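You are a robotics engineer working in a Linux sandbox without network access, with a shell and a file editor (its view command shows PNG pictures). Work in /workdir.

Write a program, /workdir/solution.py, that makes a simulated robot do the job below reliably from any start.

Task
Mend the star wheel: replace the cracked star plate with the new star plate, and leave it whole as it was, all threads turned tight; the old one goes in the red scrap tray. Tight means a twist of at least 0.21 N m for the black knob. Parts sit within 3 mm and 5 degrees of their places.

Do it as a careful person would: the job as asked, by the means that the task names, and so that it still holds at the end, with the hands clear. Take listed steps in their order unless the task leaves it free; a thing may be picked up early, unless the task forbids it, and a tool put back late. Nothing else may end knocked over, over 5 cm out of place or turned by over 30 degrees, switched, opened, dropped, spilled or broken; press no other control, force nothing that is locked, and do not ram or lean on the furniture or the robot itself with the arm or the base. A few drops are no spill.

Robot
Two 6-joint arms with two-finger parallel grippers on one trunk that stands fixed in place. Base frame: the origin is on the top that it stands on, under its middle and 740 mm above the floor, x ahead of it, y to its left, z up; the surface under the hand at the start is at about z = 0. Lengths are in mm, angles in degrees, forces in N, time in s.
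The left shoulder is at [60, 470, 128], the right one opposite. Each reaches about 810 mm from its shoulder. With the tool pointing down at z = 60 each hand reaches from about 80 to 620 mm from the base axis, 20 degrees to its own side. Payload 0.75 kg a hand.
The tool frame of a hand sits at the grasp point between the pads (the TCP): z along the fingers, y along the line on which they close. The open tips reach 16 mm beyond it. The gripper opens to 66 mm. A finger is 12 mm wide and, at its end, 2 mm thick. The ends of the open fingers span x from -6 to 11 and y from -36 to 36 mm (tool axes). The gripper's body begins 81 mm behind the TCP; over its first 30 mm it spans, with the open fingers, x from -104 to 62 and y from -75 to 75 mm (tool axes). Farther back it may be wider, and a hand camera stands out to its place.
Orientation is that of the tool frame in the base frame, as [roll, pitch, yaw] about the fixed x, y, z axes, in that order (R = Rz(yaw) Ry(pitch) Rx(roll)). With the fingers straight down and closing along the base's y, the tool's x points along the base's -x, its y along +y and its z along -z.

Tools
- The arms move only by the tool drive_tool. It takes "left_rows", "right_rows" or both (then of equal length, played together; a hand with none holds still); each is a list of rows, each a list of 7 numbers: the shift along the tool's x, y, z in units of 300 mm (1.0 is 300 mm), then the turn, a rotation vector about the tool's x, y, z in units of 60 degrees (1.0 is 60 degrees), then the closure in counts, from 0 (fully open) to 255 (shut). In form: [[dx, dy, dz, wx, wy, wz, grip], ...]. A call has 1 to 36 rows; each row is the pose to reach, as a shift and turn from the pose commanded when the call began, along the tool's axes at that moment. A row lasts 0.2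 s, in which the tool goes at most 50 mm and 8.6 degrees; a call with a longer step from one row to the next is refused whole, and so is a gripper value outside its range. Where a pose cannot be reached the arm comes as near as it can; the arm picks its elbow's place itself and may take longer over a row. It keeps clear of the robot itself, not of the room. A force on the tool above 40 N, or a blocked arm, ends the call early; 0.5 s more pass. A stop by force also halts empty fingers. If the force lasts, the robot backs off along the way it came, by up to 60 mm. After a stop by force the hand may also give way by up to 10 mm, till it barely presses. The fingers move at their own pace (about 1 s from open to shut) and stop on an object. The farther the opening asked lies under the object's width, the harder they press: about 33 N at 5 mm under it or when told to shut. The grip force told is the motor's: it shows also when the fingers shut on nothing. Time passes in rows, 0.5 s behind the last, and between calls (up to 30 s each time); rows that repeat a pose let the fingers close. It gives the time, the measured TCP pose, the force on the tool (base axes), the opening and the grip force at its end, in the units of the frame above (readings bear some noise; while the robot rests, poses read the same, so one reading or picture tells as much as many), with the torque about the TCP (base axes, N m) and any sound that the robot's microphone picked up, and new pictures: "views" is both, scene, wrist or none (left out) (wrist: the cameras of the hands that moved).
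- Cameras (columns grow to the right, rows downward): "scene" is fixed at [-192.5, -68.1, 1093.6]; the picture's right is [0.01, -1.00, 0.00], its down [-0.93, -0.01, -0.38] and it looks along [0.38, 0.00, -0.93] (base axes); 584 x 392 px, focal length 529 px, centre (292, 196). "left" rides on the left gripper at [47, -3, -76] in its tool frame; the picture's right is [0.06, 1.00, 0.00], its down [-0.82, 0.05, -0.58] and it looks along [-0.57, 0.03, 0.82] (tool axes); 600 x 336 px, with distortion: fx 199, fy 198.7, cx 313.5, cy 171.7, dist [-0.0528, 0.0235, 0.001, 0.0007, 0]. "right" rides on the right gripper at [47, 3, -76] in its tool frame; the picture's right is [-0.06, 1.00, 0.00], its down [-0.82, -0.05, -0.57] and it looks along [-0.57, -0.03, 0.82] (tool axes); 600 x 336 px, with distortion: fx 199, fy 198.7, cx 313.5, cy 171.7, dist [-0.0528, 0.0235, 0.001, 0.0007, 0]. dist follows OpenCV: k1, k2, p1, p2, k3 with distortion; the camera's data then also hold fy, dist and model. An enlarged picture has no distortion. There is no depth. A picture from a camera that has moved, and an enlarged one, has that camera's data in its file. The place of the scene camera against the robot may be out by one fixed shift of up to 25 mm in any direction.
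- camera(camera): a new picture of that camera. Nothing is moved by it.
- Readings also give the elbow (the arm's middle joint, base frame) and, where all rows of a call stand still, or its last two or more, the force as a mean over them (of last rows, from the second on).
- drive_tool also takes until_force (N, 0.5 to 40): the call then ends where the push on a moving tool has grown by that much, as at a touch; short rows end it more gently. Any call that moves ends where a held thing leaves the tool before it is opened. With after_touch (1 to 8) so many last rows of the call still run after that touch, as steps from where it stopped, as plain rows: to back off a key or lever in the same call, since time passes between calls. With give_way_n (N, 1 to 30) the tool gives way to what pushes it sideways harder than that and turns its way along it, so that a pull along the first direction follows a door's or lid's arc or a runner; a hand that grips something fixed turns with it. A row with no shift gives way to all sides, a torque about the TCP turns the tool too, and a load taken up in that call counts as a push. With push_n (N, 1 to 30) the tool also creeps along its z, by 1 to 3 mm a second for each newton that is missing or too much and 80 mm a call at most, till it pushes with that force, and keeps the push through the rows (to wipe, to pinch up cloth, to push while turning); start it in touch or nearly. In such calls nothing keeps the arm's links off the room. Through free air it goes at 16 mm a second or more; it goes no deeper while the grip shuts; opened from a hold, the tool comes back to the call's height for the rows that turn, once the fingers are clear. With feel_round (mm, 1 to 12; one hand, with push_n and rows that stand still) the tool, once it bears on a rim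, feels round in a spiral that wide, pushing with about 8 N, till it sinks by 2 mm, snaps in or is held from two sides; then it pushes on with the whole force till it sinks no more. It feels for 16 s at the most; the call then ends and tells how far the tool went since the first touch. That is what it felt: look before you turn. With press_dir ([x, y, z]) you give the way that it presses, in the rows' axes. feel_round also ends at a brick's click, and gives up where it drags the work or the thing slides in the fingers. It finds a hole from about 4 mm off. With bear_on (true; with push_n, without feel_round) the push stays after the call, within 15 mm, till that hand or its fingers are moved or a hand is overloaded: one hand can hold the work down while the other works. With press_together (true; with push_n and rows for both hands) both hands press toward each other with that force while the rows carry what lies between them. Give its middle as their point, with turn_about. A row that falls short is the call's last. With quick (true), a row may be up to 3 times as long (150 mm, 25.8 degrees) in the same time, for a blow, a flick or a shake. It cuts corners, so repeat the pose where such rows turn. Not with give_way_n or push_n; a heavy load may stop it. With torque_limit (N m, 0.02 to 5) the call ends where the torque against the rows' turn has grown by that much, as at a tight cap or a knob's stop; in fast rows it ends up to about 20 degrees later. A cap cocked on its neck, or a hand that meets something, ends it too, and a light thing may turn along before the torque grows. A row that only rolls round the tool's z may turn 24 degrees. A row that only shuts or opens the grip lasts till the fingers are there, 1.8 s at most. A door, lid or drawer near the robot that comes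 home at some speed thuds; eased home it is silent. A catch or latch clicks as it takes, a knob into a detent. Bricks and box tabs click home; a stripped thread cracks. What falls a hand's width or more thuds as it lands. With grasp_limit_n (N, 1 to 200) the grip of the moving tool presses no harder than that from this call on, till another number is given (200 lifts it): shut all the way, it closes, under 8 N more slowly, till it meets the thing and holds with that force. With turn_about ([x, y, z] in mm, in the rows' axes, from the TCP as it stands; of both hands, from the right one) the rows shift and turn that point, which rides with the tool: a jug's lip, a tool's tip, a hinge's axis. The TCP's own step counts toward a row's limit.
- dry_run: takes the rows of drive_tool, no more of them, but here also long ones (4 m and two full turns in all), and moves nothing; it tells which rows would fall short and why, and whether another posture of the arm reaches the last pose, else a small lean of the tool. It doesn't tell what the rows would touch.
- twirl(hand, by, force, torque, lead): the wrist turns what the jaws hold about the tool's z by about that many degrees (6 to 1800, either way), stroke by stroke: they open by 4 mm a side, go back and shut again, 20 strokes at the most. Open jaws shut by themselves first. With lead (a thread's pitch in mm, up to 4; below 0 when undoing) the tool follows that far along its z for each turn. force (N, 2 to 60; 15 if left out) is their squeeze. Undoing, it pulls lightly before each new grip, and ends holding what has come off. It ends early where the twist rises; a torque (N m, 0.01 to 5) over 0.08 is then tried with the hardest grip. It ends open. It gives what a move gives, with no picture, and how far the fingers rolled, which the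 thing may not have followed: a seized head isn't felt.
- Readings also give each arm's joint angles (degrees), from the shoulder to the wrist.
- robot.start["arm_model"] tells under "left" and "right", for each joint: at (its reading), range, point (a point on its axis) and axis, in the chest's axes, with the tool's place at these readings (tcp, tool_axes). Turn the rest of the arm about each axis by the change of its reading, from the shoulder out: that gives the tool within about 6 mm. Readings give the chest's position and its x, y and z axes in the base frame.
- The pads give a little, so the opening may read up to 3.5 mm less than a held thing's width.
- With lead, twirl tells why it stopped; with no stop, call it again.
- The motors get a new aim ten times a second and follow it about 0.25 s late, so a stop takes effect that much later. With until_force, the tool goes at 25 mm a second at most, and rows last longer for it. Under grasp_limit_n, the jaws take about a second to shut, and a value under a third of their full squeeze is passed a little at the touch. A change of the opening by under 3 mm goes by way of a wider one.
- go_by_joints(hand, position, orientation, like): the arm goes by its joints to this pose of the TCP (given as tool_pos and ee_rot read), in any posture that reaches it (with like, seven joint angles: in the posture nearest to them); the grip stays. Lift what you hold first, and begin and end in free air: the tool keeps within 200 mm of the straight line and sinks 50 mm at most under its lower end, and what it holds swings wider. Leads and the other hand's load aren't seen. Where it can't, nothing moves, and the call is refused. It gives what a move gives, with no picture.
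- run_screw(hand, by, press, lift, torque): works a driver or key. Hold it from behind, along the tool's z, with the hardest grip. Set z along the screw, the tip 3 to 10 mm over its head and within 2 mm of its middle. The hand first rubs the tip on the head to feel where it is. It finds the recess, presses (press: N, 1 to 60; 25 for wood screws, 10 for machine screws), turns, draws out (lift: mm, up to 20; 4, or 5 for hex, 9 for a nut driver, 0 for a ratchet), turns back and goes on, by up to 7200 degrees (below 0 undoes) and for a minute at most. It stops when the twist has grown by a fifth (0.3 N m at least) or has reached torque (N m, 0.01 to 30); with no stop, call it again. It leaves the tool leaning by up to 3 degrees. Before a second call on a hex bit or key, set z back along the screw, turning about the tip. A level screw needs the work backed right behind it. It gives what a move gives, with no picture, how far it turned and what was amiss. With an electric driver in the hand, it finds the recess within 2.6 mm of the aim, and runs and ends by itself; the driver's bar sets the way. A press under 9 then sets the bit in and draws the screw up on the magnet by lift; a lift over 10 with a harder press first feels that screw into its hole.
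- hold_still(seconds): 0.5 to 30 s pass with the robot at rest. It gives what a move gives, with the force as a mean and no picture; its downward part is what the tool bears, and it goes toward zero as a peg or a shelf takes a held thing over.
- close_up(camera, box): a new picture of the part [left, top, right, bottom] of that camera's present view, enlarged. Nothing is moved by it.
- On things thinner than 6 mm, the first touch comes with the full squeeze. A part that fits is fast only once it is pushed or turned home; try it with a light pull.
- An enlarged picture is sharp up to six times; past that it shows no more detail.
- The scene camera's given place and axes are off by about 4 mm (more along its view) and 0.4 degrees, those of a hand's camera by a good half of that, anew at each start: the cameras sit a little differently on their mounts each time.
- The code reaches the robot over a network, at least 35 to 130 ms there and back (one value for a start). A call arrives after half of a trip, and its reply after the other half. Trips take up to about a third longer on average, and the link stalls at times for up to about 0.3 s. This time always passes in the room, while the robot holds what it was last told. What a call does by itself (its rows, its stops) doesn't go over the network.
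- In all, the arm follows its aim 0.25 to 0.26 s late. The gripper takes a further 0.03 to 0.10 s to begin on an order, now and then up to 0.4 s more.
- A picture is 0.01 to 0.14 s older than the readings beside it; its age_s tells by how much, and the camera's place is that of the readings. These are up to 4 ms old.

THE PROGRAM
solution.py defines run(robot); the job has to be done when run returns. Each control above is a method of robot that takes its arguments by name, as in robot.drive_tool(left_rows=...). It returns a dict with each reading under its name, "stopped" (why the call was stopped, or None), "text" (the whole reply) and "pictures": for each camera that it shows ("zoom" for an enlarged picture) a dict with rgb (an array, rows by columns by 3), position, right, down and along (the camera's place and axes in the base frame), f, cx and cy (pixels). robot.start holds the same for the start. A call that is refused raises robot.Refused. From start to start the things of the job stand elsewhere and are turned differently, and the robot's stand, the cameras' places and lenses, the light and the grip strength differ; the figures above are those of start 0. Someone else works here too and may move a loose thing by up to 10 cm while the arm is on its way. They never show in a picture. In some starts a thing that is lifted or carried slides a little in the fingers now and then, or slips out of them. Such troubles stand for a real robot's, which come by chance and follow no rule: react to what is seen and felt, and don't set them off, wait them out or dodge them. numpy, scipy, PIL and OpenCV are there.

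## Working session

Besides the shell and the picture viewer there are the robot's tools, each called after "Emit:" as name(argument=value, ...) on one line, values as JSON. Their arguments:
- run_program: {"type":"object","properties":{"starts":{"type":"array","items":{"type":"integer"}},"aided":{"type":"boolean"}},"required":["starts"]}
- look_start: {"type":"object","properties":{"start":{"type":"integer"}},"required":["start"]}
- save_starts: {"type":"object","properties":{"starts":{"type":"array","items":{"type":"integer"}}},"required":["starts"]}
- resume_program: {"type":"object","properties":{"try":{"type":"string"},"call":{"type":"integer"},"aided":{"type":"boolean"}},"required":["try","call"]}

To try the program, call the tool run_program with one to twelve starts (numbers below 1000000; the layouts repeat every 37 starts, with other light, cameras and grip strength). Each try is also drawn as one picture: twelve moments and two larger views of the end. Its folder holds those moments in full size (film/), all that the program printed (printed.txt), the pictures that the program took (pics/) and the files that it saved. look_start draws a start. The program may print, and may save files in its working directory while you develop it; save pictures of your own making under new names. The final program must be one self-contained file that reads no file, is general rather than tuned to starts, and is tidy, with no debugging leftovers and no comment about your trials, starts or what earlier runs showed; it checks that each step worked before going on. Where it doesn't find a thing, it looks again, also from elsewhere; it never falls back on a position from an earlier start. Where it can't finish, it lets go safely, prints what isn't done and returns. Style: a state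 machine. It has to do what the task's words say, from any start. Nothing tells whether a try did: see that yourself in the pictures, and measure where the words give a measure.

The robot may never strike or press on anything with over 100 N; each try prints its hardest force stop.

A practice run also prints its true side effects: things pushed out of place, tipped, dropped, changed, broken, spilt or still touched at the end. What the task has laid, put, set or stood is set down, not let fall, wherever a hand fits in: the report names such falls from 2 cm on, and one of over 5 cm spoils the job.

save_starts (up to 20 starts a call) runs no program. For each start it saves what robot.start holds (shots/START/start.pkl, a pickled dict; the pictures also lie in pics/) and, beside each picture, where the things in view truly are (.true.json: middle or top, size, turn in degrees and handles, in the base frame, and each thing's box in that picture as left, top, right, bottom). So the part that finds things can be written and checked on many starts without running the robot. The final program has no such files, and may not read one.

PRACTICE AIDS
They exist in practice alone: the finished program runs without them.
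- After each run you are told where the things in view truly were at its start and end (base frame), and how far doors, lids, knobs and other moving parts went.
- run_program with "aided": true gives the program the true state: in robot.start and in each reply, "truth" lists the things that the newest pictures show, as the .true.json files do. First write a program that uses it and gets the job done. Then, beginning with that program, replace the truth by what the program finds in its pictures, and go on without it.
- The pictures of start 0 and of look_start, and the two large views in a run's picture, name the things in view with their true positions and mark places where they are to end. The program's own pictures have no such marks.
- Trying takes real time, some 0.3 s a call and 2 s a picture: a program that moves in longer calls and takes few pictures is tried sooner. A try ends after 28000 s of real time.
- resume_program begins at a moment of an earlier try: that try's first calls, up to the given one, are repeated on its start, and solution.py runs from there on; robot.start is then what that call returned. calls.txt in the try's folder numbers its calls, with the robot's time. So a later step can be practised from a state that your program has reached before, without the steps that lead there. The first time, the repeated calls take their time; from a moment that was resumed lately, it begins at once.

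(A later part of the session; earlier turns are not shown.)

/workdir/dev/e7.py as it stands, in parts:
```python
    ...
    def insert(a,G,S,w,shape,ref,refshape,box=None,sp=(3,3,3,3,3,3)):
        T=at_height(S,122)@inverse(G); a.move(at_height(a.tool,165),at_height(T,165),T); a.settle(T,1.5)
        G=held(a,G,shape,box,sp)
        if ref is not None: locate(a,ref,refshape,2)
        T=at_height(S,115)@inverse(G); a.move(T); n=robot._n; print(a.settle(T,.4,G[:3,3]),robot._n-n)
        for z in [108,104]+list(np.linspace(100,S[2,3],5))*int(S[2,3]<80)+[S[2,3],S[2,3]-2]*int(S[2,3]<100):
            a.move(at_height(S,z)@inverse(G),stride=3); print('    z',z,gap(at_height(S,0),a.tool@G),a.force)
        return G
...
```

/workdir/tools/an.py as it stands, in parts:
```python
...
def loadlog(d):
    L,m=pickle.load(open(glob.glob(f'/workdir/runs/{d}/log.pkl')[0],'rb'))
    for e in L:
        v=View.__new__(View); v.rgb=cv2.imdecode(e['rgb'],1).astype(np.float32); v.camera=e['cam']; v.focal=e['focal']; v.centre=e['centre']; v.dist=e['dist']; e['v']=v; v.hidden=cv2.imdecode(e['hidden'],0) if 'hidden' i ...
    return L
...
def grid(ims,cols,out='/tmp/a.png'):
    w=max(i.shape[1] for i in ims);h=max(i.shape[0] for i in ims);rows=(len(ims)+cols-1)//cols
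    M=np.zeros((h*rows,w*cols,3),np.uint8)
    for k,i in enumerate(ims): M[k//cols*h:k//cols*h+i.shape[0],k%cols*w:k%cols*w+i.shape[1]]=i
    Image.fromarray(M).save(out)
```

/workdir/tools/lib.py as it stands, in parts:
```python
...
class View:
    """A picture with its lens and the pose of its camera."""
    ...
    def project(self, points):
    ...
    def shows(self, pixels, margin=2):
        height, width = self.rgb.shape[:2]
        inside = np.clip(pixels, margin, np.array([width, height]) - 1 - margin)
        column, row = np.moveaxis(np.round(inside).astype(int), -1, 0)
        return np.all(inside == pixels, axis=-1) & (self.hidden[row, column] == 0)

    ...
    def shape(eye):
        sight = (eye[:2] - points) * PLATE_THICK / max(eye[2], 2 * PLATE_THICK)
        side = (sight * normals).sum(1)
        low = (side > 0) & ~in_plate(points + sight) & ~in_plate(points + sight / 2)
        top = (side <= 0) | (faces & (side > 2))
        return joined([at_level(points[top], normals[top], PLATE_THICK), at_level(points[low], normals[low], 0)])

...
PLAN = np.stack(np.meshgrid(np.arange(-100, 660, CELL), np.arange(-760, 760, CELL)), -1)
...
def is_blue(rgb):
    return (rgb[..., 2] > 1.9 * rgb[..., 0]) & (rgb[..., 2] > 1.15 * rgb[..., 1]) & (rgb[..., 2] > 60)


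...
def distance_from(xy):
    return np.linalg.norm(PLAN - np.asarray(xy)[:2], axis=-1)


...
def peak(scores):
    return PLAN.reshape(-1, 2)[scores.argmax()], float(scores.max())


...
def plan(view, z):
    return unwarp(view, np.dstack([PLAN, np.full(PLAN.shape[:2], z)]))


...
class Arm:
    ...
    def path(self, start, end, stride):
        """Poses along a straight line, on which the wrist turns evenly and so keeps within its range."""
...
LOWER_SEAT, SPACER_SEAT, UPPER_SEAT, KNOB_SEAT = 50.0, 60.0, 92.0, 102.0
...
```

View /tmp/a.png

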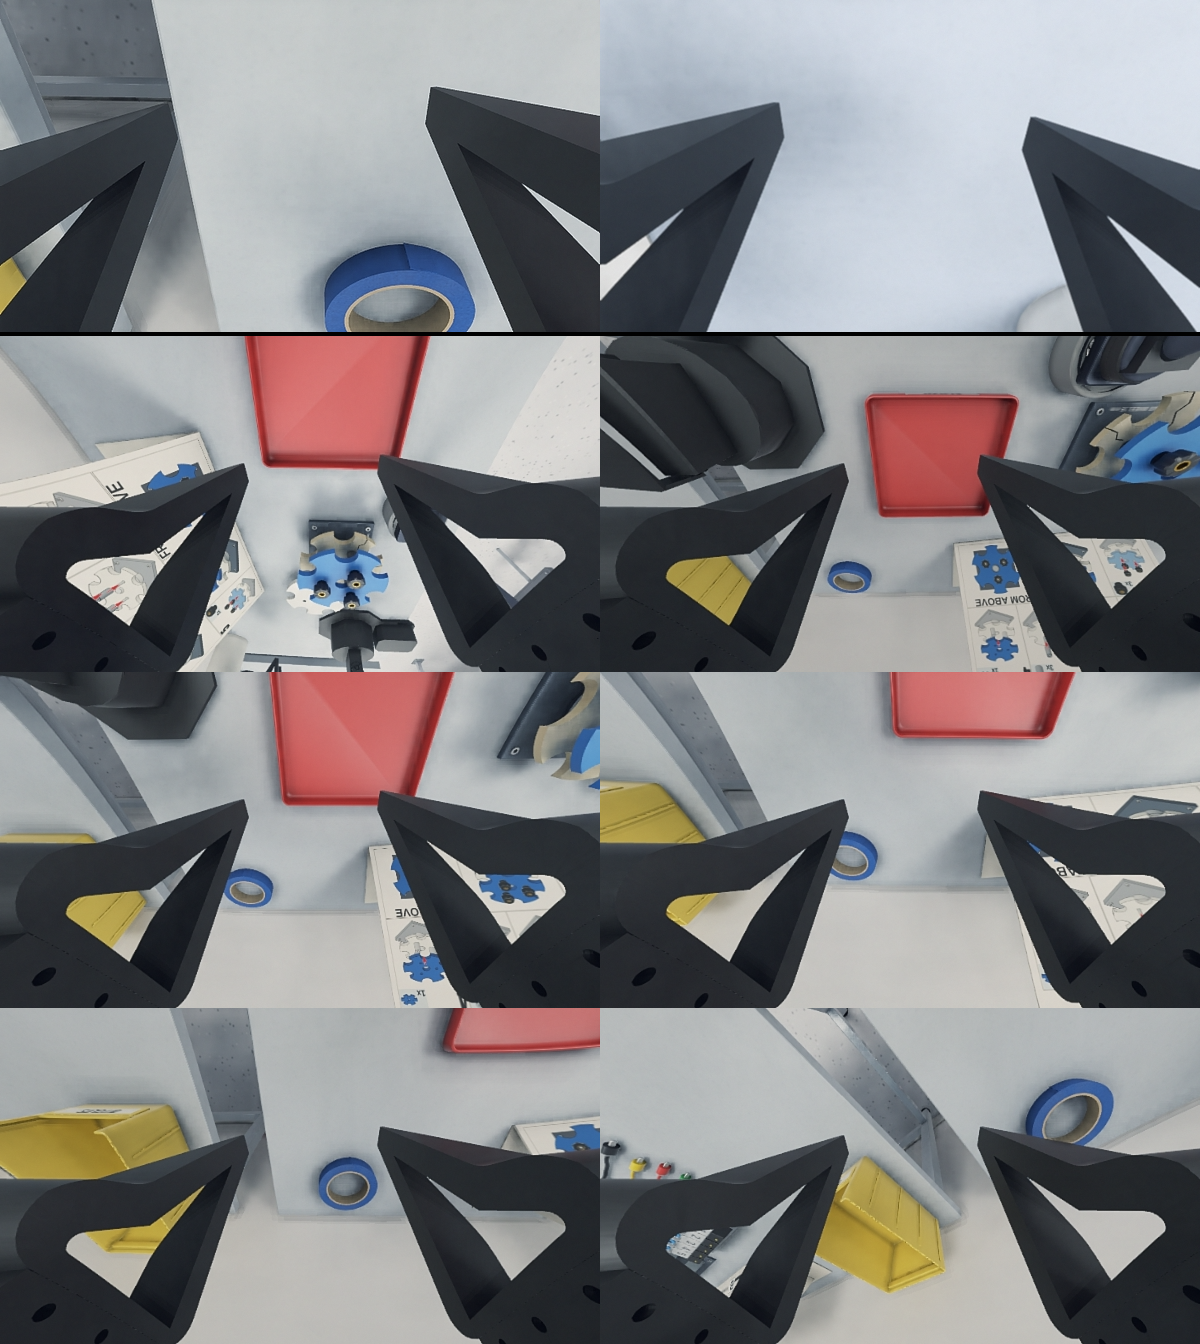

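```bash
cd /workdir && cat src/2_view.py | sed -n 1,80p; cat runs/038_start29/pics/010_right.json; cat tools/an.py; cat mk.sh
```

```text
# ---------------------------------------------------------------------------
# Pictures, and fitting the edges of known shapes to them
# ---------------------------------------------------------------------------


def camera_pose(picture):
    axes = np.array([picture["right"], picture["down"], picture["along"]]).T
    return pose(picture["position"], Rotation.from_matrix(axes).as_rotvec(degrees=True))


def sample(image, pixels):
    """The image's values at an (n, m, 2) array of pixels."""
    pixels = np.clip(pixels, -1e4, 1e4).astype(np.float32)
    return cv2.remap(image, pixels[..., 0], pixels[..., 1], cv2.INTER_LINEAR, borderMode=cv2.BORDER_REPLICATE)


def edge_field(image, blur, floor):
    """Cosine and sine of twice the edges' direction, fading where the contrast is under floor."""
    smooth = cv2.GaussianBlur(image, (0, 0), blur)
    dx = cv2.Sobel(smooth, cv2.CV_32F, 1, 0, scale=1 / 8)
    dy = cv2.Sobel(smooth, cv2.CV_32F, 0, 1, scale=1 / 8)
    xx, xy, yy = (dx * dx).mean(2), (dx * dy).mean(2), (dy * dy).mean(2)
    return np.dstack([xx - yy, 2 * xy]) / (xx + yy + floor ** 2)[..., None]


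def doubled(normals):
    """What edge_field gives at clear edges with these normals."""
    return np.c_[normals[:, 0] ** 2 - normals[:, 1] ** 2, 2 * normals[:, 0] * normals[:, 1]]


class View:
    """A picture with its lens and the pose of its camera."""

    def __init__(self, picture, camera=None):
        self.rgb = np.asarray(picture["rgb"], np.float32)
        self.camera = camera_pose(picture) if camera is None else camera
        self.focal = np.array([picture["f"], picture.get("fy") or picture["f"]], float)
        self.centre = np.array([picture["cx"], picture["cy"]], float) - 0.5
        self.dist = np.zeros(5) if picture.get("dist") is None else np.array(picture["dist"], float)
        self.hidden = np.zeros(self.rgb.shape[:2], np.uint8)

    @functools.lru_cache(maxsize=4)
    def field(self, blur):
        return edge_field(self.rgb, blur, 1.5)

    def hide(self, polygon):
        """Leave out the part of the picture that this polygon in space covers."""
        cv2.fillPoly(self.hidden, [np.clip(self.project(polygon), -2e4, 2e4).astype(np.int32)], 1)

    def project(self, points):
        local = apply(inverse(self.camera), points)
        depth = np.maximum(local[..., 2], 1.0)
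        x, y = local[..., 0] / depth, local[..., 1] / depth
        k1, k2, p1, p2, k3 = self.dist
        rr = x * x + y * y
        gain = 1 + rr * (k1 + rr * (k2 + rr * k3))
        bent = [x * gain + 2 * p1 * x * y + p2 * (rr + 2 * x * x), y * gain + p1 * (rr + 2 * y * y) + 2 * p2 * x * y]
        return np.stack(bent, -1) * self.focal + self.centre

    def shows(self, pixels, margin=2):
        height, width = self.rgb.shape[:2]
        inside = np.clip(pixels, margin, np.array([width, height]) - 1 - margin)
        column, row = np.moveaxis(np.round(inside).astype(int), -1, 0)
        return np.all(inside == pixels, axis=-1) & (self.hidden[row, column] == 0)

    def edges(self, shape, T):
        """A shape's edge points at pose T: in space, in the picture, and their normals there."""
        points, tangents = shape(apply(inverse(T), self.camera[:3, 3]))
        pixels = self.project(apply(T, points))
        along = self.project(apply(T, points + 0.05 * tangents)) - pixels
        along /= np.linalg.norm(along, axis=1)[:, None] + 1e-12
        keep = self.shows(pixels)
        return apply(T, points)[keep], pixels[keep], np.c_[-along[:, 1], along[:, 0]][keep]

    def nearest_edges(self, pixels, normals, reach):
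        """How far along each normal the likeliest edge lies, and its contrast."""
        steps = np.arange(-reach - 2, reach + 2.01, 0.5)
        profile = sample(self.rgb, pixels[:, None] + normals[:, None] * steps[:, None])
        slope = 2 * ndimage.gaussian_filter1d(profile, 1.4, axis=1, order=1, mode="nearest")
        slope = np.sqrt((slope ** 2).mean(2))
{"position": [167.8, -215.9, 319.9], "right": [-0.9984, 0.0544, -0.0073], "down": [0.0411, 0.8296, 0.5569], "along": [0.0364, 0.5557, -0.8306], "f": 199.0, "cx": 313.5, "cy": 171.7, "fy": 198.7, "dist": [-0.0528, 0.0235, 0.001, 0.0007, 0], "model": "radial", "age_s": 0.031}import sys,glob,pickle,json; sys.path.insert(0,'/workdir/tools')
from lib import *
from PIL import Image
np.set_printoptions(suppress=True,precision=2,linewidth=200)
def loadlog(d):
    L,m=pickle.load(open(glob.glob(f'/workdir/runs/{d}/log.pkl')[0],'rb'))
    for e in L:
        v=View.__new__(View); v.rgb=cv2.imdecode(e['rgb'],1).astype(np.float32); v.camera=e['cam']; v.focal=e['focal']; v.centre=e['centre']; v.dist=e['dist']; e['v']=v; v.hidden=cv2.imdecode(e['hidden'],0) if 'hidden' in e else np.zeros(v.rgb.shape[:2],np.uint8)
    return L
def draw(v,items=(),s=1,crop=None):
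    im=cv2.resize(v.rgb.astype(np.uint8),None,fx=s,fy=s,interpolation=cv2.INTER_CUBIC)
    for it,c in zip(items,[(255,0,0),(0,255,0),(255,255,0),(255,0,255),(0,255,255)]*5):
        uv=v.edges(*it)[1] if isinstance(it,tuple) else v.project(np.array(it,float).reshape(-1,3))
        for u in uv:
            x,y=int((u[0]+.5)*s),int((u[1]+.5)*s)
            if s>1.5 or not isinstance(it,tuple): cv2.circle(im,(x,y),1,c,-1)
            elif 0<=x<im.shape[1] and 0<=y<im.shape[0]: im[y,x]=c
    if crop: im=im[int(crop[1]*s):int(crop[3]*s),int(crop[0]*s):int(crop[2]*s)]
    return im
def grid(ims,cols,out='/tmp/a.png'):
    w=max(i.shape[1] for i in ims);h=max(i.shape[0] for i in ims);rows=(len(ims)+cols-1)//cols
    M=np.zeros((h*rows,w*cols,3),np.uint8)
    for k,i in enumerate(ims): M[k//cols*h:k//cols*h+i.shape[0],k%cols*w:k%cols*w+i.shape[1]]=i
    Image.fromarray(M).save(out)
#!/bin/bash
# ./mk.sh [extra debug files]  -> solution.py
cd /workdir; cat src/[0-9]_*.py "$@" > solution.py; cat src/[0-9]_*.py > tools/lib.py; python3 -m py_compile solution.py; date
```

```bash
cd /workdir && cat src/5_arm.py
```

```text
# ---------------------------------------------------------------------------
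# Arms
# ---------------------------------------------------------------------------


class Setback(Exception):
    """A step did not work out."""


class Chain:
    """The kinematics of one arm's six moving joints."""

    MOVING = [0, 1, 3, 4, 5, 6]

    def __init__(self, model, chest):
        self.rest = np.array(model["at"])[self.MOVING]
        self.limits = np.array(model["range"])[self.MOVING]
        self.points = np.array(model["point"])[self.MOVING] + chest
        axes = np.array(model["axis"])[self.MOVING]
        self.axes = axes / np.linalg.norm(axes, axis=1)[:, None]
        turn = Rotation.from_matrix(np.array(model["tool_axes"]).T).as_rotvec(degrees=True)
        self.tool = pose(np.array(model["tcp"]) + chest, turn)

    def forward(self, joints):
        """The tool's pose, and its step (as in nudged) for a degree of each joint."""
        T, axes, points = np.eye(4), [], []
        for axis, point, angle in zip(self.axes, self.points, joints - self.rest):
            axes.append(T[:3, :3] @ axis)
            points.append(apply(T, point))
            T = T @ pose(point, axis * angle) @ pose(-point)
        T, axes = T @ self.tool, np.array(axes)
        return T, np.vstack([np.radians(np.cross(axes, T[:3, 3] - np.array(points))).T, axes.T])

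    def solve(self, target, joints):
        """The joint angles near the given ones that reach target, or None."""
        joints = np.array(joints, float)
        for _ in range(25):
            T, jacobian = self.forward(joints)
            step = np.linalg.lstsq(jacobian, gap(T, target), rcond=None)[0]
            joints += step / max(1.0, np.abs(step).max() / 25)
            if np.abs(step).max() < 0.01:
                return joints
        return None


class Arm:
    """One arm. Its poses are true ones: the readings, put right by what its camera saw."""

    PLAY = np.array([0.22, 0.7, 0.45, 0.17, 0.17, 0.22])  # how far friction lets each joint trail
    TRAVEL = 165.0  # at this height the hand and its load pass over the wheel

    def __init__(self, robot, side):
        self.robot, self.side = robot, side
        self.chain = Chain(robot.start["arm_model"][side], np.array(robot.start["chest position"]))
        self.shoulder = self.chain.points[1, :2]
        self.lens = robot.start["pictures"][side]
        self.table = None
        self.closure = 0
        self.lead = np.zeros(6)  # how far each joint's aim lies ahead of it
        self.offsets = np.zeros(6)  # true joint angles less the readings
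        self.joints = None
        self.note(robot.start)
        self.mount = inverse(self.read) @ camera_pose(self.lens)

    # -- readings

    def note(self, reply, aimed=None):
        self.read = pose(reply[self.side + "_tool_pos"])
        self.read[:3, :3] = Rotation.from_euler("xyz", reply[self.side + "_ee_rot"], degrees=True).as_matrix()
        rounded = np.array(reply[self.side + "_joint angles"])[Chain.MOVING]
        joints = self.chain.solve(self.read, rounded)
        if joints is None or np.abs(joints - rounded).max() > 1:
            joints = rounded
        self.lead = np.zeros(6) if aimed is None else self.lead + aimed - (joints - self.joints)
        self.joints = joints
        self.width = reply[self.side + "_width"]
        self.push = reply[self.side + "_wrist_force"][2]
        self.torque = reply[self.side + "_wrist_torque"][2]

    @property
    def tool(self):
        return self.chain.forward(self.joints + self.offsets)[0]

    @property
    def holding(self):
        return self.closure == 255 and self.width > 5

    def correct(self, tool):
        """Take tool as the true pose at the present readings."""
        joints = self.chain.solve(tool, self.joints + self.offsets)
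        if joints is not None:
            self.offsets = joints - self.joints

    def outward(self, xy):
        return heading(np.asarray(xy)[:2] - self.shoulder)

    def twist(self, T):
        """How far the hand is rolled from looking away from its shoulder."""
        return wrap(heading(-T[:3, 0]) - self.outward(T[:2, 3]))

    @staticmethod
    def reach(z):
        """How far from the shoulder the hand can point down at the height z."""
        return np.sqrt(590 ** 2 - (z + 72) ** 2)

    def within_reach(self, xy, z, yaw):
        """The pose of the hand, pointing down, that comes nearest to xy."""
        out = np.clip(norm(xy[:2] - self.shoulder), 160, self.reach(z))
        return hand_down(self.shoulder + out * toward(self.outward(xy)), z, yaw)

    def vantage(self, xy, z, short=30.0, twist=0.0):
        """A pose from which the camera looks at xy."""
        yaw = self.outward(xy) + twist
        return self.within_reach(xy[:2] - short * toward(yaw), z, yaw)

    def leeway(self, T):
        """By how many degrees pose T keeps the joints off their limits, a folded elbow and a straight wrist."""
        sense = self.chain.axes[0, 2]  # the two arms count their turns in opposite ways
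        joints = self.chain.solve(T, [sense * self.outward(T[:2, 3]), 10, 100, 0, 70, -sense * self.twist(T)])
        if joints is None:
            return -100.0
        low, high = self.chain.limits.T
        return float(min(2 * (164 - joints[2]), joints[4] - 15, *(joints - low), *(high - joints)))

    def slack(self, T):
        """How far the arm is from full stretch at pose T."""
        return 600 - norm(apply(T, (0, 0, -200)) - self.chain.points[1])

    # -- the camera

    def look(self, at=None, across=None):
        """A picture; with at and across, an enlarged one of so many millimetres around that point."""
        view = View(self.lens, self.tool @ self.mount)
        if across is None:
            picture = self.robot.camera(camera=self.side)["pictures"][self.side]
        else:
            whole = np.array(view.rgb.shape[1::-1])
            half = whole * np.clip(across * view.focal[1] / norm(at - view.camera[:3, 3]) / whole[1], 0.2, 0.9) / 2
            middle = np.clip(view.project(at), half, whole - half)
            box = [int(value) for value in (*(middle - half), *(middle + half))]
            picture = self.robot.close_up(camera=self.side, box=box)["pictures"]["zoom"]
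        view = View(picture, view.camera)
        for cover in finger_cover(self.width):
            view.hide(apply(self.tool, cover))
        return view

    def calibrate(self):
        """Find the camera's true place on the hand from how it sees the open fingers."""
        view, shape = self.look(self.tool[:3, 3], 75), finger_shape(self.width)
        view.camera, view.hidden[:] = self.mount, 0
        depths = [pose(depth * self.mount[:3, 2]) for depth in range(-15, 16, 3)]
        start, _ = best_of(slide(view, shape, T, 10, 0.5, blur=2.5) for T in depths)
        fingers, share = fit([view], shape, np.eye(4), (4, 4, 4, 0.1, 0.1, 0.25), (10, 7, 5, 3, 2, 1.5, 1.5), start)
        if share > 0.8:
            self.mount = inverse(fingers) @ self.mount
        return share > 0.8

    # -- motion

    def in_play(self, lead):
        """The part of a lead that friction accounts for. In free air the rest is only the arm's sag."""
        return np.clip(lead, -self.PLAY, self.PLAY)

    def drive(self, rows, aimed, **options):
        rows = [[*map(float, row[:3] / 300), *map(float, row[3:] / 60), self.closure] for row in rows]
        try:
            reply = self.robot.drive_tool(**{self.side + "_rows": rows}, **options)
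        except self.robot.Refused as refusal:
            raise Setback(str(refusal)) from refusal
        stopped = reply["stopped"] or ("the hand fell short" if "out of reach" in reply["text"] else None)
        self.note(reply, None if stopped else aimed)
        return stopped

    def play(self, steps, **options):
        """Move the joints' aim through these steps, each counted from the present aim."""
        aim = self.joints + self.lead
        start = inverse(self.chain.forward(aim)[0])
        rows = [gap(np.eye(4), start @ self.chain.forward(aim + step)[0]) for step in steps]
        stopped = self.drive(rows, steps[-1], **options)
        if stopped:
            raise Setback(stopped)

    def follow(self, poses, **options):
        """Go through the poses, each joint's aim leading by its play."""
        joints, aims, lead = self.joints + self.offsets, [], self.in_play(self.lead)
        for T in poses:
            after = self.chain.solve(T, joints)
            if after is None or np.any(after < self.chain.limits[:, 0]) or np.any(after > self.chain.limits[:, 1]):
                raise Setback(f"the {self.side} hand cannot reach {np.round(T[:3, 3])}")
            lead = self.in_play(lead + 4 * (after - joints))
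            joints = after
            aims.append(joints + lead)
        start = self.joints + self.offsets + self.lead
        for first in range(0, len(aims), 36):
            batch = aims[first:first + 36]
            self.play([aim - start for aim in batch], **options)
            start = batch[-1]
        self.lead = self.in_play(self.lead)

    def path(self, start, end, stride):
        """Poses along a straight line, on which the wrist turns evenly and so keeps within its range."""
        def roll(share):
            xy = (start + share * (end - start))[:2, 3]
            turn = share * (self.twist(end) - self.twist(start)) + wrap(self.outward(xy) - self.outward(start[:2, 3]))
            return np.r_[0, 0, 0, 0, 0, turn]

        step = gap(nudged(start, roll(1)), end)
        fastest = 20 * np.abs(np.diff([roll(share)[5] for share in np.linspace(0, 1, 21)])).max()
        count = int(np.ceil(max(1, norm(step[:3]) / stride, (fastest + norm(step[3:])) / 6)))
        return [nudged(nudged(start, roll(share)), step * share) for share in np.arange(1, count + 1) / count]

    def move(self, target, stride=12.0, via=(), **options):
        poses = [self.tool]
        for T in via:
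            poses += self.path(poses[-1], T, 30)
        self.follow(poses[1:] + self.path(poses[-1], target, stride), **options)

    def travel(self, target, **options):
        """Go to target by way of a height that is clear of the work, and around tall things."""
        over = []
        if norm(gap(self.tool, target)[:2]) > 8 or abs(self.twist(target) - self.twist(self.tool)) > 10:
            over = [self.within_reach(T[:2, 3], max(T[2, 3], self.TRAVEL), heading(-T[:3, 0]))
                    for T in (self.tool, target)]
            if self.table and norm(gap(*over)[:2]) > 150:
                vias = [self.vantage(T[:2, 3] - (back, 0), T[2, 3], 0, self.twist(T))
                        for T in self.path(*over, 30) for back in range(0, 121, 30)]
                over.insert(1, self.table.detour(*over, vias, self.shoulder))
        self.move(target, via=over, **options)

    def park(self):
        self.travel(hand_down(self.shoulder + (220, 0), 250, 0))

    def settle(self, target, within=0.5, height=2.0, point=(0, 0, 0)):
        """Work off what friction leaves between the free hand and target, judged at a point of the tool."""
        for _ in range(10):
            if self.push > 16:  # the hand bears on something
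                self.relax()
                return
            T, jacobian = self.chain.forward(self.joints + self.offsets)
            jacobian[:3] += np.radians(np.cross(jacobian[3:].T, T[:3, :3] @ point)).T
            miss = gap(T @ pose(point), target @ pose(point))
            if abs(miss[2]) > height or norm(miss[3:5]) > 0.6 + within or norm(miss[:2]) > 2.5 + within:
                step = np.linalg.solve(jacobian, miss)
            elif norm(miss[:2]) > within or abs(miss[5]) > within:
                step = np.r_[0, 0, 0, 0.8 * np.linalg.solve(jacobian[[0, 1, 5], 3:], miss[[0, 1, 5]])]
            else:
                return
            lead = self.in_play(6 * step)
            change = np.where(np.abs(step) > 0.06, step + lead - self.lead, -0.3 * self.lead)
            self.play(np.linspace(0, change, 3 + int(np.abs(change).max() / 3))[1:])
            self.lead = self.in_play(self.lead)
            within, height = within + 0.04, height + 0.05

    def rise(self, by):
        """The joints' step that lifts the hand by so much."""
        return np.linalg.solve(self.chain.forward(self.joints + self.offsets)[1], [0, 0, by, 0, 0, 0])

    def relax(self):
        """Stop pressing or pulling: aim at where the hand is."""
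        with contextlib.suppress(Setback):  # a stop has the same effect
            self.play([-self.lead / 2, -self.lead])

    def touch_down(self, target, above=6.0):
        """Come down in short steps from just above target till the load bears on something."""
        self.move(raised(target, above), stride=4, until_force=15)
        free, aimed = self.push, self.tool[2, 3]
        while aimed > target[2, 3] - 12:
            self.play([self.rise(-1.7)])
            aimed -= 1.7
            if self.push > free + 5 or self.tool[2, 3] > aimed + 4:
                return
        raise Setback("nothing bears the part")

    def comes_free(self):
        """Pull lightly, and tell whether what the hand holds comes along."""
        start = self.tool[2, 3]
        for _ in range(5):
            self.play([self.rise(3)])
            if self.tool[2, 3] > start + 2:
                return True
            if self.push < -15:
                break
        self.relax()
        return False

    def roll(self, by, step=22.0, sink=0.0, **options):
        """Roll the hand clockwise as seen from above. Tells whether the torque stopped it."""
        count = int(np.ceil(abs(by) / step))
        whole = np.array([0, 0, sink, 0, 0, by])
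        jacobian, axes = self.chain.forward(self.joints)[1], self.read[:3, :3]
        aimed = self.rise(-sink) + np.r_[0, 0, 0, 0, 0, by * np.sign(jacobian[3:, 5] @ axes[:, 2])]
        stopped = self.drive([whole * k / count for k in range(1, count + 1)], aimed, **options)
        if stopped and "torque" not in stopped:
            raise Setback(stopped)
        return bool(stopped)

    def jaws(self, width):
        closure = int(np.clip(round(255 * (1 - width / 66)), 0, 255))
        if closure != self.closure:
            self.closure = closure
            self.play([np.zeros(6)])
```

```bash
cd /workdir && cat > /tmp/c1.py <<'E'
import sys; sys.path.insert(0,'/workdir/tools')
from an import *
import os,re
def load(f):
    p=json.load(open(f[:-4]+'.json')); p['rgb']=np.array(Image.open(f).convert('RGB')); return View(p)
rows=[];ims=[]
for d in sorted(glob.glob('/workdir/runs/03[2-8]_start*')):
    fs=sorted(f for f in glob.glob(d+'/pics/*_right.png') if not f.endswith('000_right.png'))
    if not fs: print(d,'none'); continue
    v=load(fs[0])
    image,seen=plan(v,KNOB_SEAT)
    blue=is_blue(image)&seen&(PLAN[...,0]<380)
    xy,share=peak(ndimage.gaussian_filter(blue.astype(float),20))
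    loose=(image[...,2]>1.35*image[...,0])&(image[...,2]>1.08*image[...,1])&(image[...,2]>90)&(PLAN[...,0]<380)
    xy2,s2=peak(ndimage.gaussian_filter((loose&seen).astype(float),20))
    pix=v.project(np.dstack([PLAN,np.full(PLAN.shape[:2],KNOB_SEAT)]))
    xy3,s3=peak(ndimage.gaussian_filter((loose&v.shows(pix)).astype(float),20))
    m=loose&(distance_from(xy3)<60)
    c=np.median(image[m],0)
    print(os.path.basename(d),os.path.basename(fs[0]),xy,round(share,2),xy2,round(s2,2),xy3,round(s3,2),c,round(c[2]/c[0],2),round(c[2]/c[1],2))
E
python3 /tmp/c1.py
```

```text
032_start84 010_right.png [146.  48.] 0.52 [144.  48.] 0.57 [144.  56.] 0.6 [ 87.69 134.96 189.23] 2.16 1.4
032_start86 011_right.png [172.  38.] 0.6 [170.  38.] 0.62 [170.  52.] 0.66 [ 83.12 135.35 194.38] 2.34 1.44
032_start87 011_right.png [188.  32.] 0.52 [172.  32.] 0.61 [172.  42.] 0.64 [ 93.19 141.33 198.  ] 2.12 1.4
032_start88 011_right.png [170.  30.] 0.64 [170.  26.] 0.66 [170.  28.] 0.66 [ 88.72 147.73 219.28] 2.47 1.48
032_start90 011_right.png [186.  22.] 0.57 [174.  24.] 0.64 [174.  28.] 0.65 [100.24 157.15 223.66] 2.23 1.42
032_start91 011_right.png [176.  40.] 0.6 [174.  40.] 0.62 [174.  52.] 0.66 [ 75.2  124.65 183.62] 2.44 1.47
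032_start92 011_right.png [186.  34.] 0.67 [184.  30.] 0.7 [186.  38.] 0.72 [ 73.96 136.76 213.36] 2.88 1.56
032_start93 010_right.png [174.  52.] 0.53 [172.  52.] 0.57 [172.  60.] 0.61 [ 78.86 126.23 181.78] 2.31 1.44
032_start94 010_right.png [130.  56.] 0.51 [134.  52.] 0.54 [126.  74.] 0.65 [ 95.99 146.96 211.13] 2.2 1.44
032_start95 010_right.png [124.  56.] 0.53 [126.  50.] 0.57 [122.  70.] 0.66 [ 82.88 135.07 201.02] 2.43 1.49
032_start96 011_right.png [182.  42.] 0.64 [180.  40.] 0.67 [180.  52.] 0.71 [ 83.57 139.53 216.4 ] 2.59 1.55
032_start97 011_right.png [186.   6.] 0.52 [178.   8.] 0.58 [178.   8.] 0.58 [ 87.98 139.98 196.41] 2.23 1.4
033_start111 010_right.png [170.  24.] 0.62 [168.  24.] 0.64 [168.  24.] 0.64 [ 70.93 124.55 192.56] 2.71 1.55
033_start112 011_right.png [192.  16.] 0.57 [190.  16.] 0.6 [190.  16.] 0.6 [ 81.59 133.5  193.19] 2.37 1.45
033_start114 011_right.png [194.  40.] 0.58 [184.  38.] 0.65 [182.  52.] 0.68 [ 89.56 141.14 196.  ] 2.19 1.39
033_start118 011_right.png [180.  30.] 0.6 [178.  30.] 0.63 [178.  36.] 0.65 [ 81.01 130.89 191.44] 2.36 1.46
033_start121 010_right.png [144.  44.] 0.53 [144.  44.] 0.55 [144.  52.] 0.58 [ 78.63 119.28 172.98] 2.2 1.45
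033_start126 010_right.png [148.  60.] 0.4 [140.  62.] 0.5 [134.  82.] 0.61 [ 98.1  134.81 189.11] 1.93 1.4
033_start130 010_right.png [174.  52.] 0.52 [172.  50.] 0.54 [172.  60.] 0.58 [ 71.68 112.17 165.62] 2.31 1.48
033_start131 010_right.png [134.  58.] 0.52 [138.  56.] 0.54 [130.  76.] 0.64 [ 62.98 111.3  180.08] 2.86 1.62
033_start86 011_right.png [172.  38.] 0.59 [170.  38.] 0.62 [170.  50.] 0.66 [ 83.3  135.66 194.72] 2.34 1.44
033_start92 011_right.png [186.  34.] 0.67 [184.  30.] 0.7 [186.  36.] 0.72 [ 73.57 136.64 212.81] 2.89 1.56
033_start95 010_right.png [126.  56.] 0.53 [126.  50.] 0.57 [124.  70.] 0.66 [ 82.41 134.72 201.  ] 2.44 1.49
033_start97 011_right.png [186.   6.] 0.53 [178.   8.] 0.58 [178.   8.] 0.58 [ 88.69 140.08 196.54] 2.22 1.4
034_start113 011_right.png [190.  42.] 0.63 [190.  36.] 0.67 [192.  46.] 0.7 [ 62.66 115.88 195.22] 3.12 1.68
034_start115 011_right.png [184.  42.] 0.58 [184.  40.] 0.59 [184.  52.] 0.63 [ 71.83 115.71 169.41] 2.36 1.46
034_start119 010_right.png [186.  30.] 0.56 [184.  30.] 0.58 [184.  32.] 0.59 [ 76.68 120.06 171.51] 2.24 1.43
034_start123 010_right.png [172.  38.] 0.57 [170.  38.] 0.6 [170.  52.] 0.63 [ 77.37 118.05 174.21] 2.25 1.48
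034_start127 010_right.png [190.  14.] 0.49 [174.  20.] 0.6 [174.  20.] 0.6 [ 83.59 126.88 176.13] 2.11 1.39
034_start132 010_right.png [126.  52.] 0.52 [126.  50.] 0.53 [126.  64.] 0.6 [ 66.69 105.13 158.1 ] 2.37 1.5
035_start160 010_right.png [172.  42.] 0.62 [172.  40.] 0.65 [172.  54.] 0.69 [ 60.36 104.07 176.88] 2.93 1.7
035_start161 015_right.png [168.  38.] 0.62 [168.  36.] 0.65 [168.  48.] 0.68 [ 76.78 125.21 195.07] 2.54 1.56
035_start162 011_right.png [172.  26.] 0.6 [172.  26.] 0.62 [172.  28.] 0.62 [ 68.69 117.09 180.3 ] 2.62 1.54
035_start163 010_right.png [142.  64.] 0.48 [142.  62.] 0.5 [136.  86.] 0.64 [ 76.39 124.09 180.6 ] 2.36 1.46
035_start164 011_right.png [174.  24.] 0.59 [172.  24.] 0.62 [172.  24.] 0.62 [ 80.29 129.79 186.64] 2.32 1.44
035_start165 011_right.png [178.  40.] 0.61 [174.  38.] 0.63 [174.  48.] 0.66 [ 87.36 135.59 201.87] 2.31 1.49
035_start166 011_right.png [188.  32.] 0.63 [186.  30.] 0.66 [188.  36.] 0.68 [ 81.12 136.37 204.69] 2.52 1.5
035_start167 010_right.png [172.  56.] 0.58 [172.  54.] 0.59 [170.  64.] 0.63 [ 74.52 135.08 199.59] 2.68 1.48
035_start168 010_right.png [132.  60.] 0.5 [134.  58.] 0.53 [126.  80.] 0.64 [ 87.7  138.05 199.07] 2.27 1.44
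035_start169 010_right.png [128.  58.] 0.55 [128.  56.] 0.57 [126.  70.] 0.64 [ 85.71 140.75 210.76] 2.46 1.5
035_start170 011_right.png [180.  40.] 0.6 [178.  38.] 0.62 [178.  48.] 0.65 [ 80.84 137.93 199.8 ] 2.47 1.45
035_start171 011_right.png [176.  12.] 0.6 [176.  12.] 0.63 [176.  12.] 0.63 [ 79.72 135.6  201.76] 2.53 1.49
036_start148 011_right.png [166.  30.] 0.64 [166.  26.] 0.65 [166.  30.] 0.66 [ 78.99 132.21 209.72] 2.66 1.59
036_start149 011_right.png [194.  16.] 0.57 [192.  16.] 0.6 [192.  16.] 0.6 [ 85.57 138.91 200.02] 2.34 1.44
036_start150 011_right.png [192.  40.] 0.6 [190.  38.] 0.62 [190.  46.] 0.65 [ 80.32 135.54 199.01] 2.48 1.47
036_start161 011_right.png [168.  36.] 0.64 [168.  34.] 0.65 [168.  48.] 0.68 [ 81.5  131.91 206.07] 2.53 1.56
036_start164 011_right.png [174.  24.] 0.6 [172.  24.] 0.63 [172.  24.] 0.63 [ 79.48 129.73 186.46] 2.35 1.44
036_start167 010_right.png [172.  56.] 0.58 [172.  52.] 0.59 [170.  62.] 0.63 [ 74.39 134.99 199.34] 2.68 1.48
036_start17 011_right.png [176.  40.] 0.58 [174.  38.] 0.61 [172.  48.] 0.64 [ 85.56 136.02 194.2 ] 2.27 1.43
036_start21 010_right.png [126.  56.] 0.51 [126.  54.] 0.54 [124.  70.] 0.63 [ 76.64 119.51 180.22] 2.35 1.51
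036_start43 010_right.png [176.  32.] 0.6 [174.  32.] 0.63 [176.  34.] 0.63 [ 80.   130.41 191.59] 2.39 1.47
036_start57 010_right.png [132.  54.] 0.49 [132.  54.] 0.52 [126.  70.] 0.6 [ 84.94 128.01 178.77] 2.1 1.4
036_start83 011_right.png [204.  20.] 0.32 [178.  30.] 0.59 [178.  32.] 0.6 [102.59 145.89 190.93] 1.86 1.31
036_start9 011_right.png [188.  28.] 0.57 [180.  30.] 0.62 [182.  32.] 0.63 [ 94.83 147.57 207.12] 2.18 1.4
037_start148 011_right.png [166.  30.] 0.64 [166.  28.] 0.66 [166.  30.] 0.66 [ 79.14 132.25 209.95] 2.65 1.59
037_start151 011_right.png [188.  40.] 0.59 [184.  38.] 0.63 [184.  52.] 0.67 [ 97.19 148.9  212.11] 2.18 1.42
037_start152 011_right.png [192.  42.] 0.61 [184.  38.] 0.68 [186.  52.] 0.72 [100.07 155.62 224.47] 2.24 1.44
037_start153 011_right.png [186.  40.] 0.61 [184.  38.] 0.63 [184.  50.] 0.67 [ 82.31 135.65 202.27] 2.46 1.49
037_start154 011_right.png [178.  30.] 0.6 [176.  28.] 0.63 [176.  32.] 0.64 [ 81.58 131.19 192.2 ] 2.36 1.47
037_start155 011_right.png [178.  30.] 0.61 [174.  30.] 0.64 [172.  34.] 0.65 [102.35 156.65 225.98] 2.21 1.44
037_start156 011_right.png [202.  22.] 0.46 [184.  26.] 0.59 [184.  30.] 0.6 [ 99.19 146.   200.09] 2.02 1.37
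037_start157 011_right.png [192.  28.] 0.58 [184.  28.] 0.62 [184.  34.] 0.63 [ 87.77 139.11 194.06] 2.21 1.39
037_start158 010_right.png [144.  48.] 0.53 [144.  46.] 0.57 [144.  54.] 0.6 [ 91.72 140.26 203.57] 2.22 1.45
037_start159 011_right.png [178.  36.] 0.6 [176.  36.] 0.63 [176.  46.] 0.66 [ 83.   132.56 198.2 ] 2.39 1.5
037_start197 011_right.png [176.  40.] 0.62 [174.  38.] 0.64 [172.  54.] 0.68 [ 80.08 131.01 192.45] 2.4 1.47
037_start198 010_right.png [172.  36.] 0.63 [172.  34.] 0.65 [172.  38.] 0.66 [ 91.7  149.8  219.25] 2.39 1.46
038_start24 011_right.png [186.  26.] 0.5 [170.  30.] 0.58 [170.  34.] 0.59 [ 82.78 125.66 172.58] 2.08 1.37
038_start25 010_right.png [160.  54.] 0.54 [160.  52.] 0.56 [160.  64.] 0.62 [ 65.77 115.84 182.82] 2.78 1.58
038_start26 011_right.png [160.  34.] 0.6 [160.  32.] 0.62 [160.  38.] 0.64 [ 66.   109.85 175.56] 2.66 1.6
038_start27 011_right.png [192.  32.] 0.6 [190.  32.] 0.62 [192.  34.] 0.63 [ 84.   135.97 198.08] 2.36 1.46
038_start28 011_right.png [196.  10.] 0.47 [178.  16.] 0.6 [178.  16.] 0.6 [101.21 151.66 204.48] 2.02 1.35
038_start29 010_right.png [156.  60.] 0.24 [146.  56.] 0.52 [138.  74.] 0.61 [111.2  156.   201.32] 1.81 1.29
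038_start30 011_right.png [188.  32.] 0.59 [188.  32.] 0.61 [188.  38.] 0.63 [ 76.   125.74 182.38] 2.4 1.45
038_start31 011_right.png [198.  32.] 0.57 [198.  30.] 0.59 [198.  38.] 0.61 [ 72.03 117.57 169.47] 2.35 1.44
038_start32 010_right.png [136.  66.] 0.49 [140.  64.] 0.53 [132.  90.] 0.67 [ 81.75 135.07 196.81] 2.41 1.46
038_start33 010_right.png [126.  32.] 0.58 [126.  30.] 0.61 [124.  36.] 0.62 [ 83.13 123.51 182.1 ] 2.19 1.47
038_start34 011_right.png [168.  34.] 0.62 [166.  32.] 0.64 [166.  40.] 0.66 [ 67.93 120.74 180.03] 2.65 1.49
038_start35 011_right.png [186.  34.] 0.63 [186.  30.] 0.65 [186.  36.] 0.66 [ 92.85 148.22 216.91] 2.34 1.46
```

```bash
cd /workdir && nproc && ls runs | sed 's/_start.*//' | sort | uniq -c | tail -22; cat > /tmp/c2.py <<'E'
import sys; sys.path.insert(0,'/workdir/tools')
from an import *
L=loadlog('037_start156')
print(L[3].keys())
for i,e in enumerate(L[:30]): print(i,e['by'],e['v'].rgb.shape,e['cam'][:3,3])
E
python3 /tmp/c2.py; grep -n "is_blue\|is_red" src/*.py; sed -n '/^def find_plate/,/^$/p' src/6_parts.py; sed -n '/^def find_plate/,$p' src/6_parts.py
```

```text
2
     12 017
      1 018
     12 019
     12 020
      1 021
      1 022
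      1 023
      1 024
      1 025
      1 026
      1 027
     12 028
     12 029
     12 030
     12 031
     12 032
     12 033
      6 034
     12 035
     12 036
     12 037
     12 038
dict_keys(['side', 'rgb', 'cam', 'focal', 'centre', 'dist', 'read', 'tool', 'joints', 'offsets', 'mount', 'width', 'n', 'hidden', 'by', 'v'])
0 calibrate (332, 600, 3) [ 232.18 -467.1   202.63]
1 calibrate (332, 600, 3) [231.83 467.97 202.7 ]
2 sight_blue_plate (336, 600, 3) [ 166.29 -218.21  322.62]
3 sight_blue_plate (336, 600, 3) [171.49 -60.24 278.57]
4 sight_blue_plate (336, 600, 3) [233.47 -20.94 247.47]
5 sight_blue_plate (336, 600, 3) [ 93.57  13.86 242.84]
6 sight_blue_plate (336, 600, 3) [170.19 217.32 318.92]
7 sight_blue_plate (336, 600, 3) [136.37 160.83 273.43]
8 sight_blue_plate (336, 600, 3) [ 81.88 104.21 243.63]
9 sight_blue_plate (336, 600, 3) [223.54 144.22 244.02]
10 survey (336, 600, 3) [ 254.01 -508.08  328.19]
11 survey (336, 600, 3) [ 240.28 -457.53  332.98]
12 survey (336, 600, 3) [ 212.38 -267.9   330.37]
13 survey (336, 600, 3) [ 109.87 -247.32  329.15]
14 survey (336, 600, 3) [   9.67 -237.59  329.03]
15 survey (336, 600, 3) [ 168.31 -214.8   326.  ]
16 survey (336, 600, 3) [255.68 511.17 323.  ]
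17 survey (336, 600, 3) [240.71 461.19 324.59]
18 survey (336, 600, 3) [214.33 267.92 321.13]
19 survey (336, 600, 3) [112.6  252.48 324.32]
20 survey (336, 600, 3) [ 11.34 238.98 321.87]
21 survey (336, 600, 3) [170.33 214.24 320.73]
22 check_spot (336, 600, 3) [303.45 546.21 291.96]
23 sight_wheel (336, 600, 3) [154.13  66.87 232.  ]
24 measure_knob (332, 600, 3) [154.29  66.89 232.09]
25 sight_wheel (336, 600, 3) [190.36 -20.69 215.79]
26 measure_knob (332, 600, 3) [190.83 -20.26 215.76]
27 sight_wheel (336, 600, 3) [189.77 -18.64 194.85]
28 measure_knob (332, 600, 3) [189.91 -18.92 194.31]
29 sight_wheel (336, 600, 3) [188.49 -17.24 199.66]
src/4_table.py:10:def is_blue(rgb):
src/4_table.py:14:def is_red(rgb):
src/4_table.py:83:    stencil.rgb = np.dstack([is_blue(view.rgb) * np.float32(100)] * 3)
src/4_table.py:95:    return min((plate, turned(plate, 60)), key=lambda T: is_blue(sample(view.rgb, view.project(apply(T, tops)))).mean())
src/4_table.py:109:        evidence += seen * np.where(is_red(image), 1, -1)
src/6_parts.py:101:            if share > 0.62 and shown.mean() > 0.5 and (is_blue(sample(view.rgb, pixels))[shown].mean() > 0.5) == blue:
src/8_job.py:407:            blue = is_blue(image) & seen & (PLAN[..., 0] < 380)
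def find_plate(view, xy, blue, others, top):
    """The pose of a plate near xy that is none of the others, however it leans and up to the height top."""
    for other in others:
        for pixel in view.edges(PLATE.shape, other)[1]:
            cv2.circle(view.hidden, np.round(pixel).astype(int).tolist(), 1, 1, -1)
    face = circle(50, PLATE_THICK)[0]
    for tilt in (0, 16, 27, 37, 46, 54, 62):
        rise = PLATE_RADIUS * np.sin(np.radians(tilt))
        planes = [upright(xy, z, yaw) @ pose(turn=(0, tilt, 0))
                  for yaw in np.linspace(0, 360, max(1, tilt // 3), endpoint=False)
                  for z in np.arange(0, top + 2 * rise, 12 + rise / 4)]
        for T in ranked(match_plate(view, plane, 90, coarse=2) for plane in planes)[:6]:
            T, share = fit([view], PLATE.shape, T, (20, 20, 20, 10, 10, 10), (8, 8, 6, 5, 4, 3, 2, 1.5, 1.5))
            pixels = view.project(apply(T, face))[None]
            shown = view.shows(pixels)
            if share > 0.62 and shown.mean() > 0.5 and (is_blue(sample(view.rgb, pixels))[shown].mean() > 0.5) == blue:
                return T
    return None

def find_plate(view, xy, blue, others, top):
    """The pose of a plate near xy that is none of the others, however it leans and up to the height top."""
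    for other in others:
        for pixel in view.edges(PLATE.shape, other)[1]:
            cv2.circle(view.hidden, np.round(pixel).astype(int).tolist(), 1, 1, -1)
    face = circle(50, PLATE_THICK)[0]
    for tilt in (0, 16, 27, 37, 46, 54, 62):
        rise = PLATE_RADIUS * np.sin(np.radians(tilt))
        planes = [upright(xy, z, yaw) @ pose(turn=(0, tilt, 0))
                  for yaw in np.linspace(0, 360, max(1, tilt // 3), endpoint=False)
                  for z in np.arange(0, top + 2 * rise, 12 + rise / 4)]
        for T in ranked(match_plate(view, plane, 90, coarse=2) for plane in planes)[:6]:
            T, share = fit([view], PLATE.shape, T, (20, 20, 20, 10, 10, 10), (8, 8, 6, 5, 4, 3, 2, 1.5, 1.5))
            pixels = view.project(apply(T, face))[None]
            shown = view.shows(pixels)
            if share > 0.62 and shown.mean() > 0.5 and (is_blue(sample(view.rgb, pixels))[shown].mean() > 0.5) == blue:
                return T
    return None


def identify(view, kind, place, strict):
    """The pose of a small part that rests near the point place, in whichever way; strict: only if it is plain."""
    def evidence(T, share):
        return (2 * share - 1) * len(view.edges(kind.shape, T)[0])

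    def shade(radius):
        return np.median(sample(view.rgb, view.project(kind.middle(T) + circle(radius, 0)[0])[None])[..., 2])

    fits = []
    for tilt in kind.rests:
        guesses = [kind.resting(place, yaw, tilt) for yaw in range(0, 360, 12 if tilt % 180 else 360)]
        matches = ranked(slide(view, kind.shape, T, 16, 0.8, blur=2.0) for T in guesses)
        fits += [fit([view], kind.shape, T, (8, 8, 8, 3, 3, 10), (8, 6, 4, 3, 2, 2)) for T in matches[:5]]
    T, share = max(fits, key=lambda found: evidence(*found))
    dark = shade(8) < 0.65 * shade(24)
    least_share, least_evidence = (0.72, 45 if dark else 60) if strict else (0.67, 35 if dark else 45)
    return T if share > least_share and evidence(T, share) > least_evidence and dark == (kind is KNOB) else None
```

```bash
cd /workdir && cat > /tmp/c3.py <<'E'
import sys; sys.path.insert(0,'/workdir/tools')
from an import *
import os
H=np.zeros((128,240)); HG=H.copy(); HR=H.copy(); HR2=H.copy()
seen=set()
for d in sorted(glob.glob('/workdir/runs/0[1-3]*_start*'),reverse=True):
    s=d.split('start')[-1]
    if s in seen: continue
    fs=sorted(f for f in glob.glob(d+'/pics/*t.png') if not os.path.basename(f).startswith('000'))[:20]
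    if not fs: continue
    seen.add(s)
    for f in fs:
        a=cv2.GaussianBlur(np.array(Image.open(f).convert('RGB')).astype(np.float32),(0,0),0.7)+1
        flat=(np.abs(cv2.Laplacian(a,cv2.CV_32F)).max(2)<3)&(np.hypot(*np.gradient(a,axis=(0,1))).max(2)<3)
        p=a[flat]
        H+=np.histogram2d(p[:,2],p[:,2]/p[:,0],(128,240),((0,256),(0.8,3.2)))[0]
        HG+=np.histogram2d(p[:,2],p[:,2]/p[:,1],(128,240),((0,256),(0.8,3.2)))[0]
        HR+=np.histogram2d(p[:,0],p[:,0]/p[:,1],(128,240),((0,256),(0.8,3.2)))[0]
        q=p[p[:,0]>1.2*p[:,1]]
        HR2+=np.histogram2d(q[:,2]/q[:,1],q[:,0]/q[:,1],(128,240),((0,1.6),(0.8,3.2)))[0]
print(len(seen))
ims=[]
for h,t in ((H,'B vs B/R'),(HG,'B vs B/G'),(HR,'R vs R/G'),(HR2,'B/G(0..1.6) vs R/G')):
    im=cv2.applyColorMap(np.uint8(np.clip(np.log10(h+1)*48,0,255)),cv2.COLORMAP_TURBO)[...,::-1]
    im=np.ascontiguousarray(cv2.resize(im,None,fx=3,fy=3,interpolation=cv2.INTER_NEAREST))
    for r in np.arange(1,3.2,0.25):
        x=int((r-0.8)*300); cv2.line(im,(x,0),(x,384),(255,255,255),1); cv2.putText(im,f'{r:.2f}',(x+2,12),0,0.4,(255,255,255))
    for b in range(0,256,50): cv2.putText(im,str(b),(0,int(b*1.5)+4),0,0.4,(255,255,255))
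    cv2.putText(im,t,(480,370),0,0.6,(255,255,255))
    ims.append(im)
grid(ims,2)
E
python3 /tmp/c3.py
```

```text
124
```

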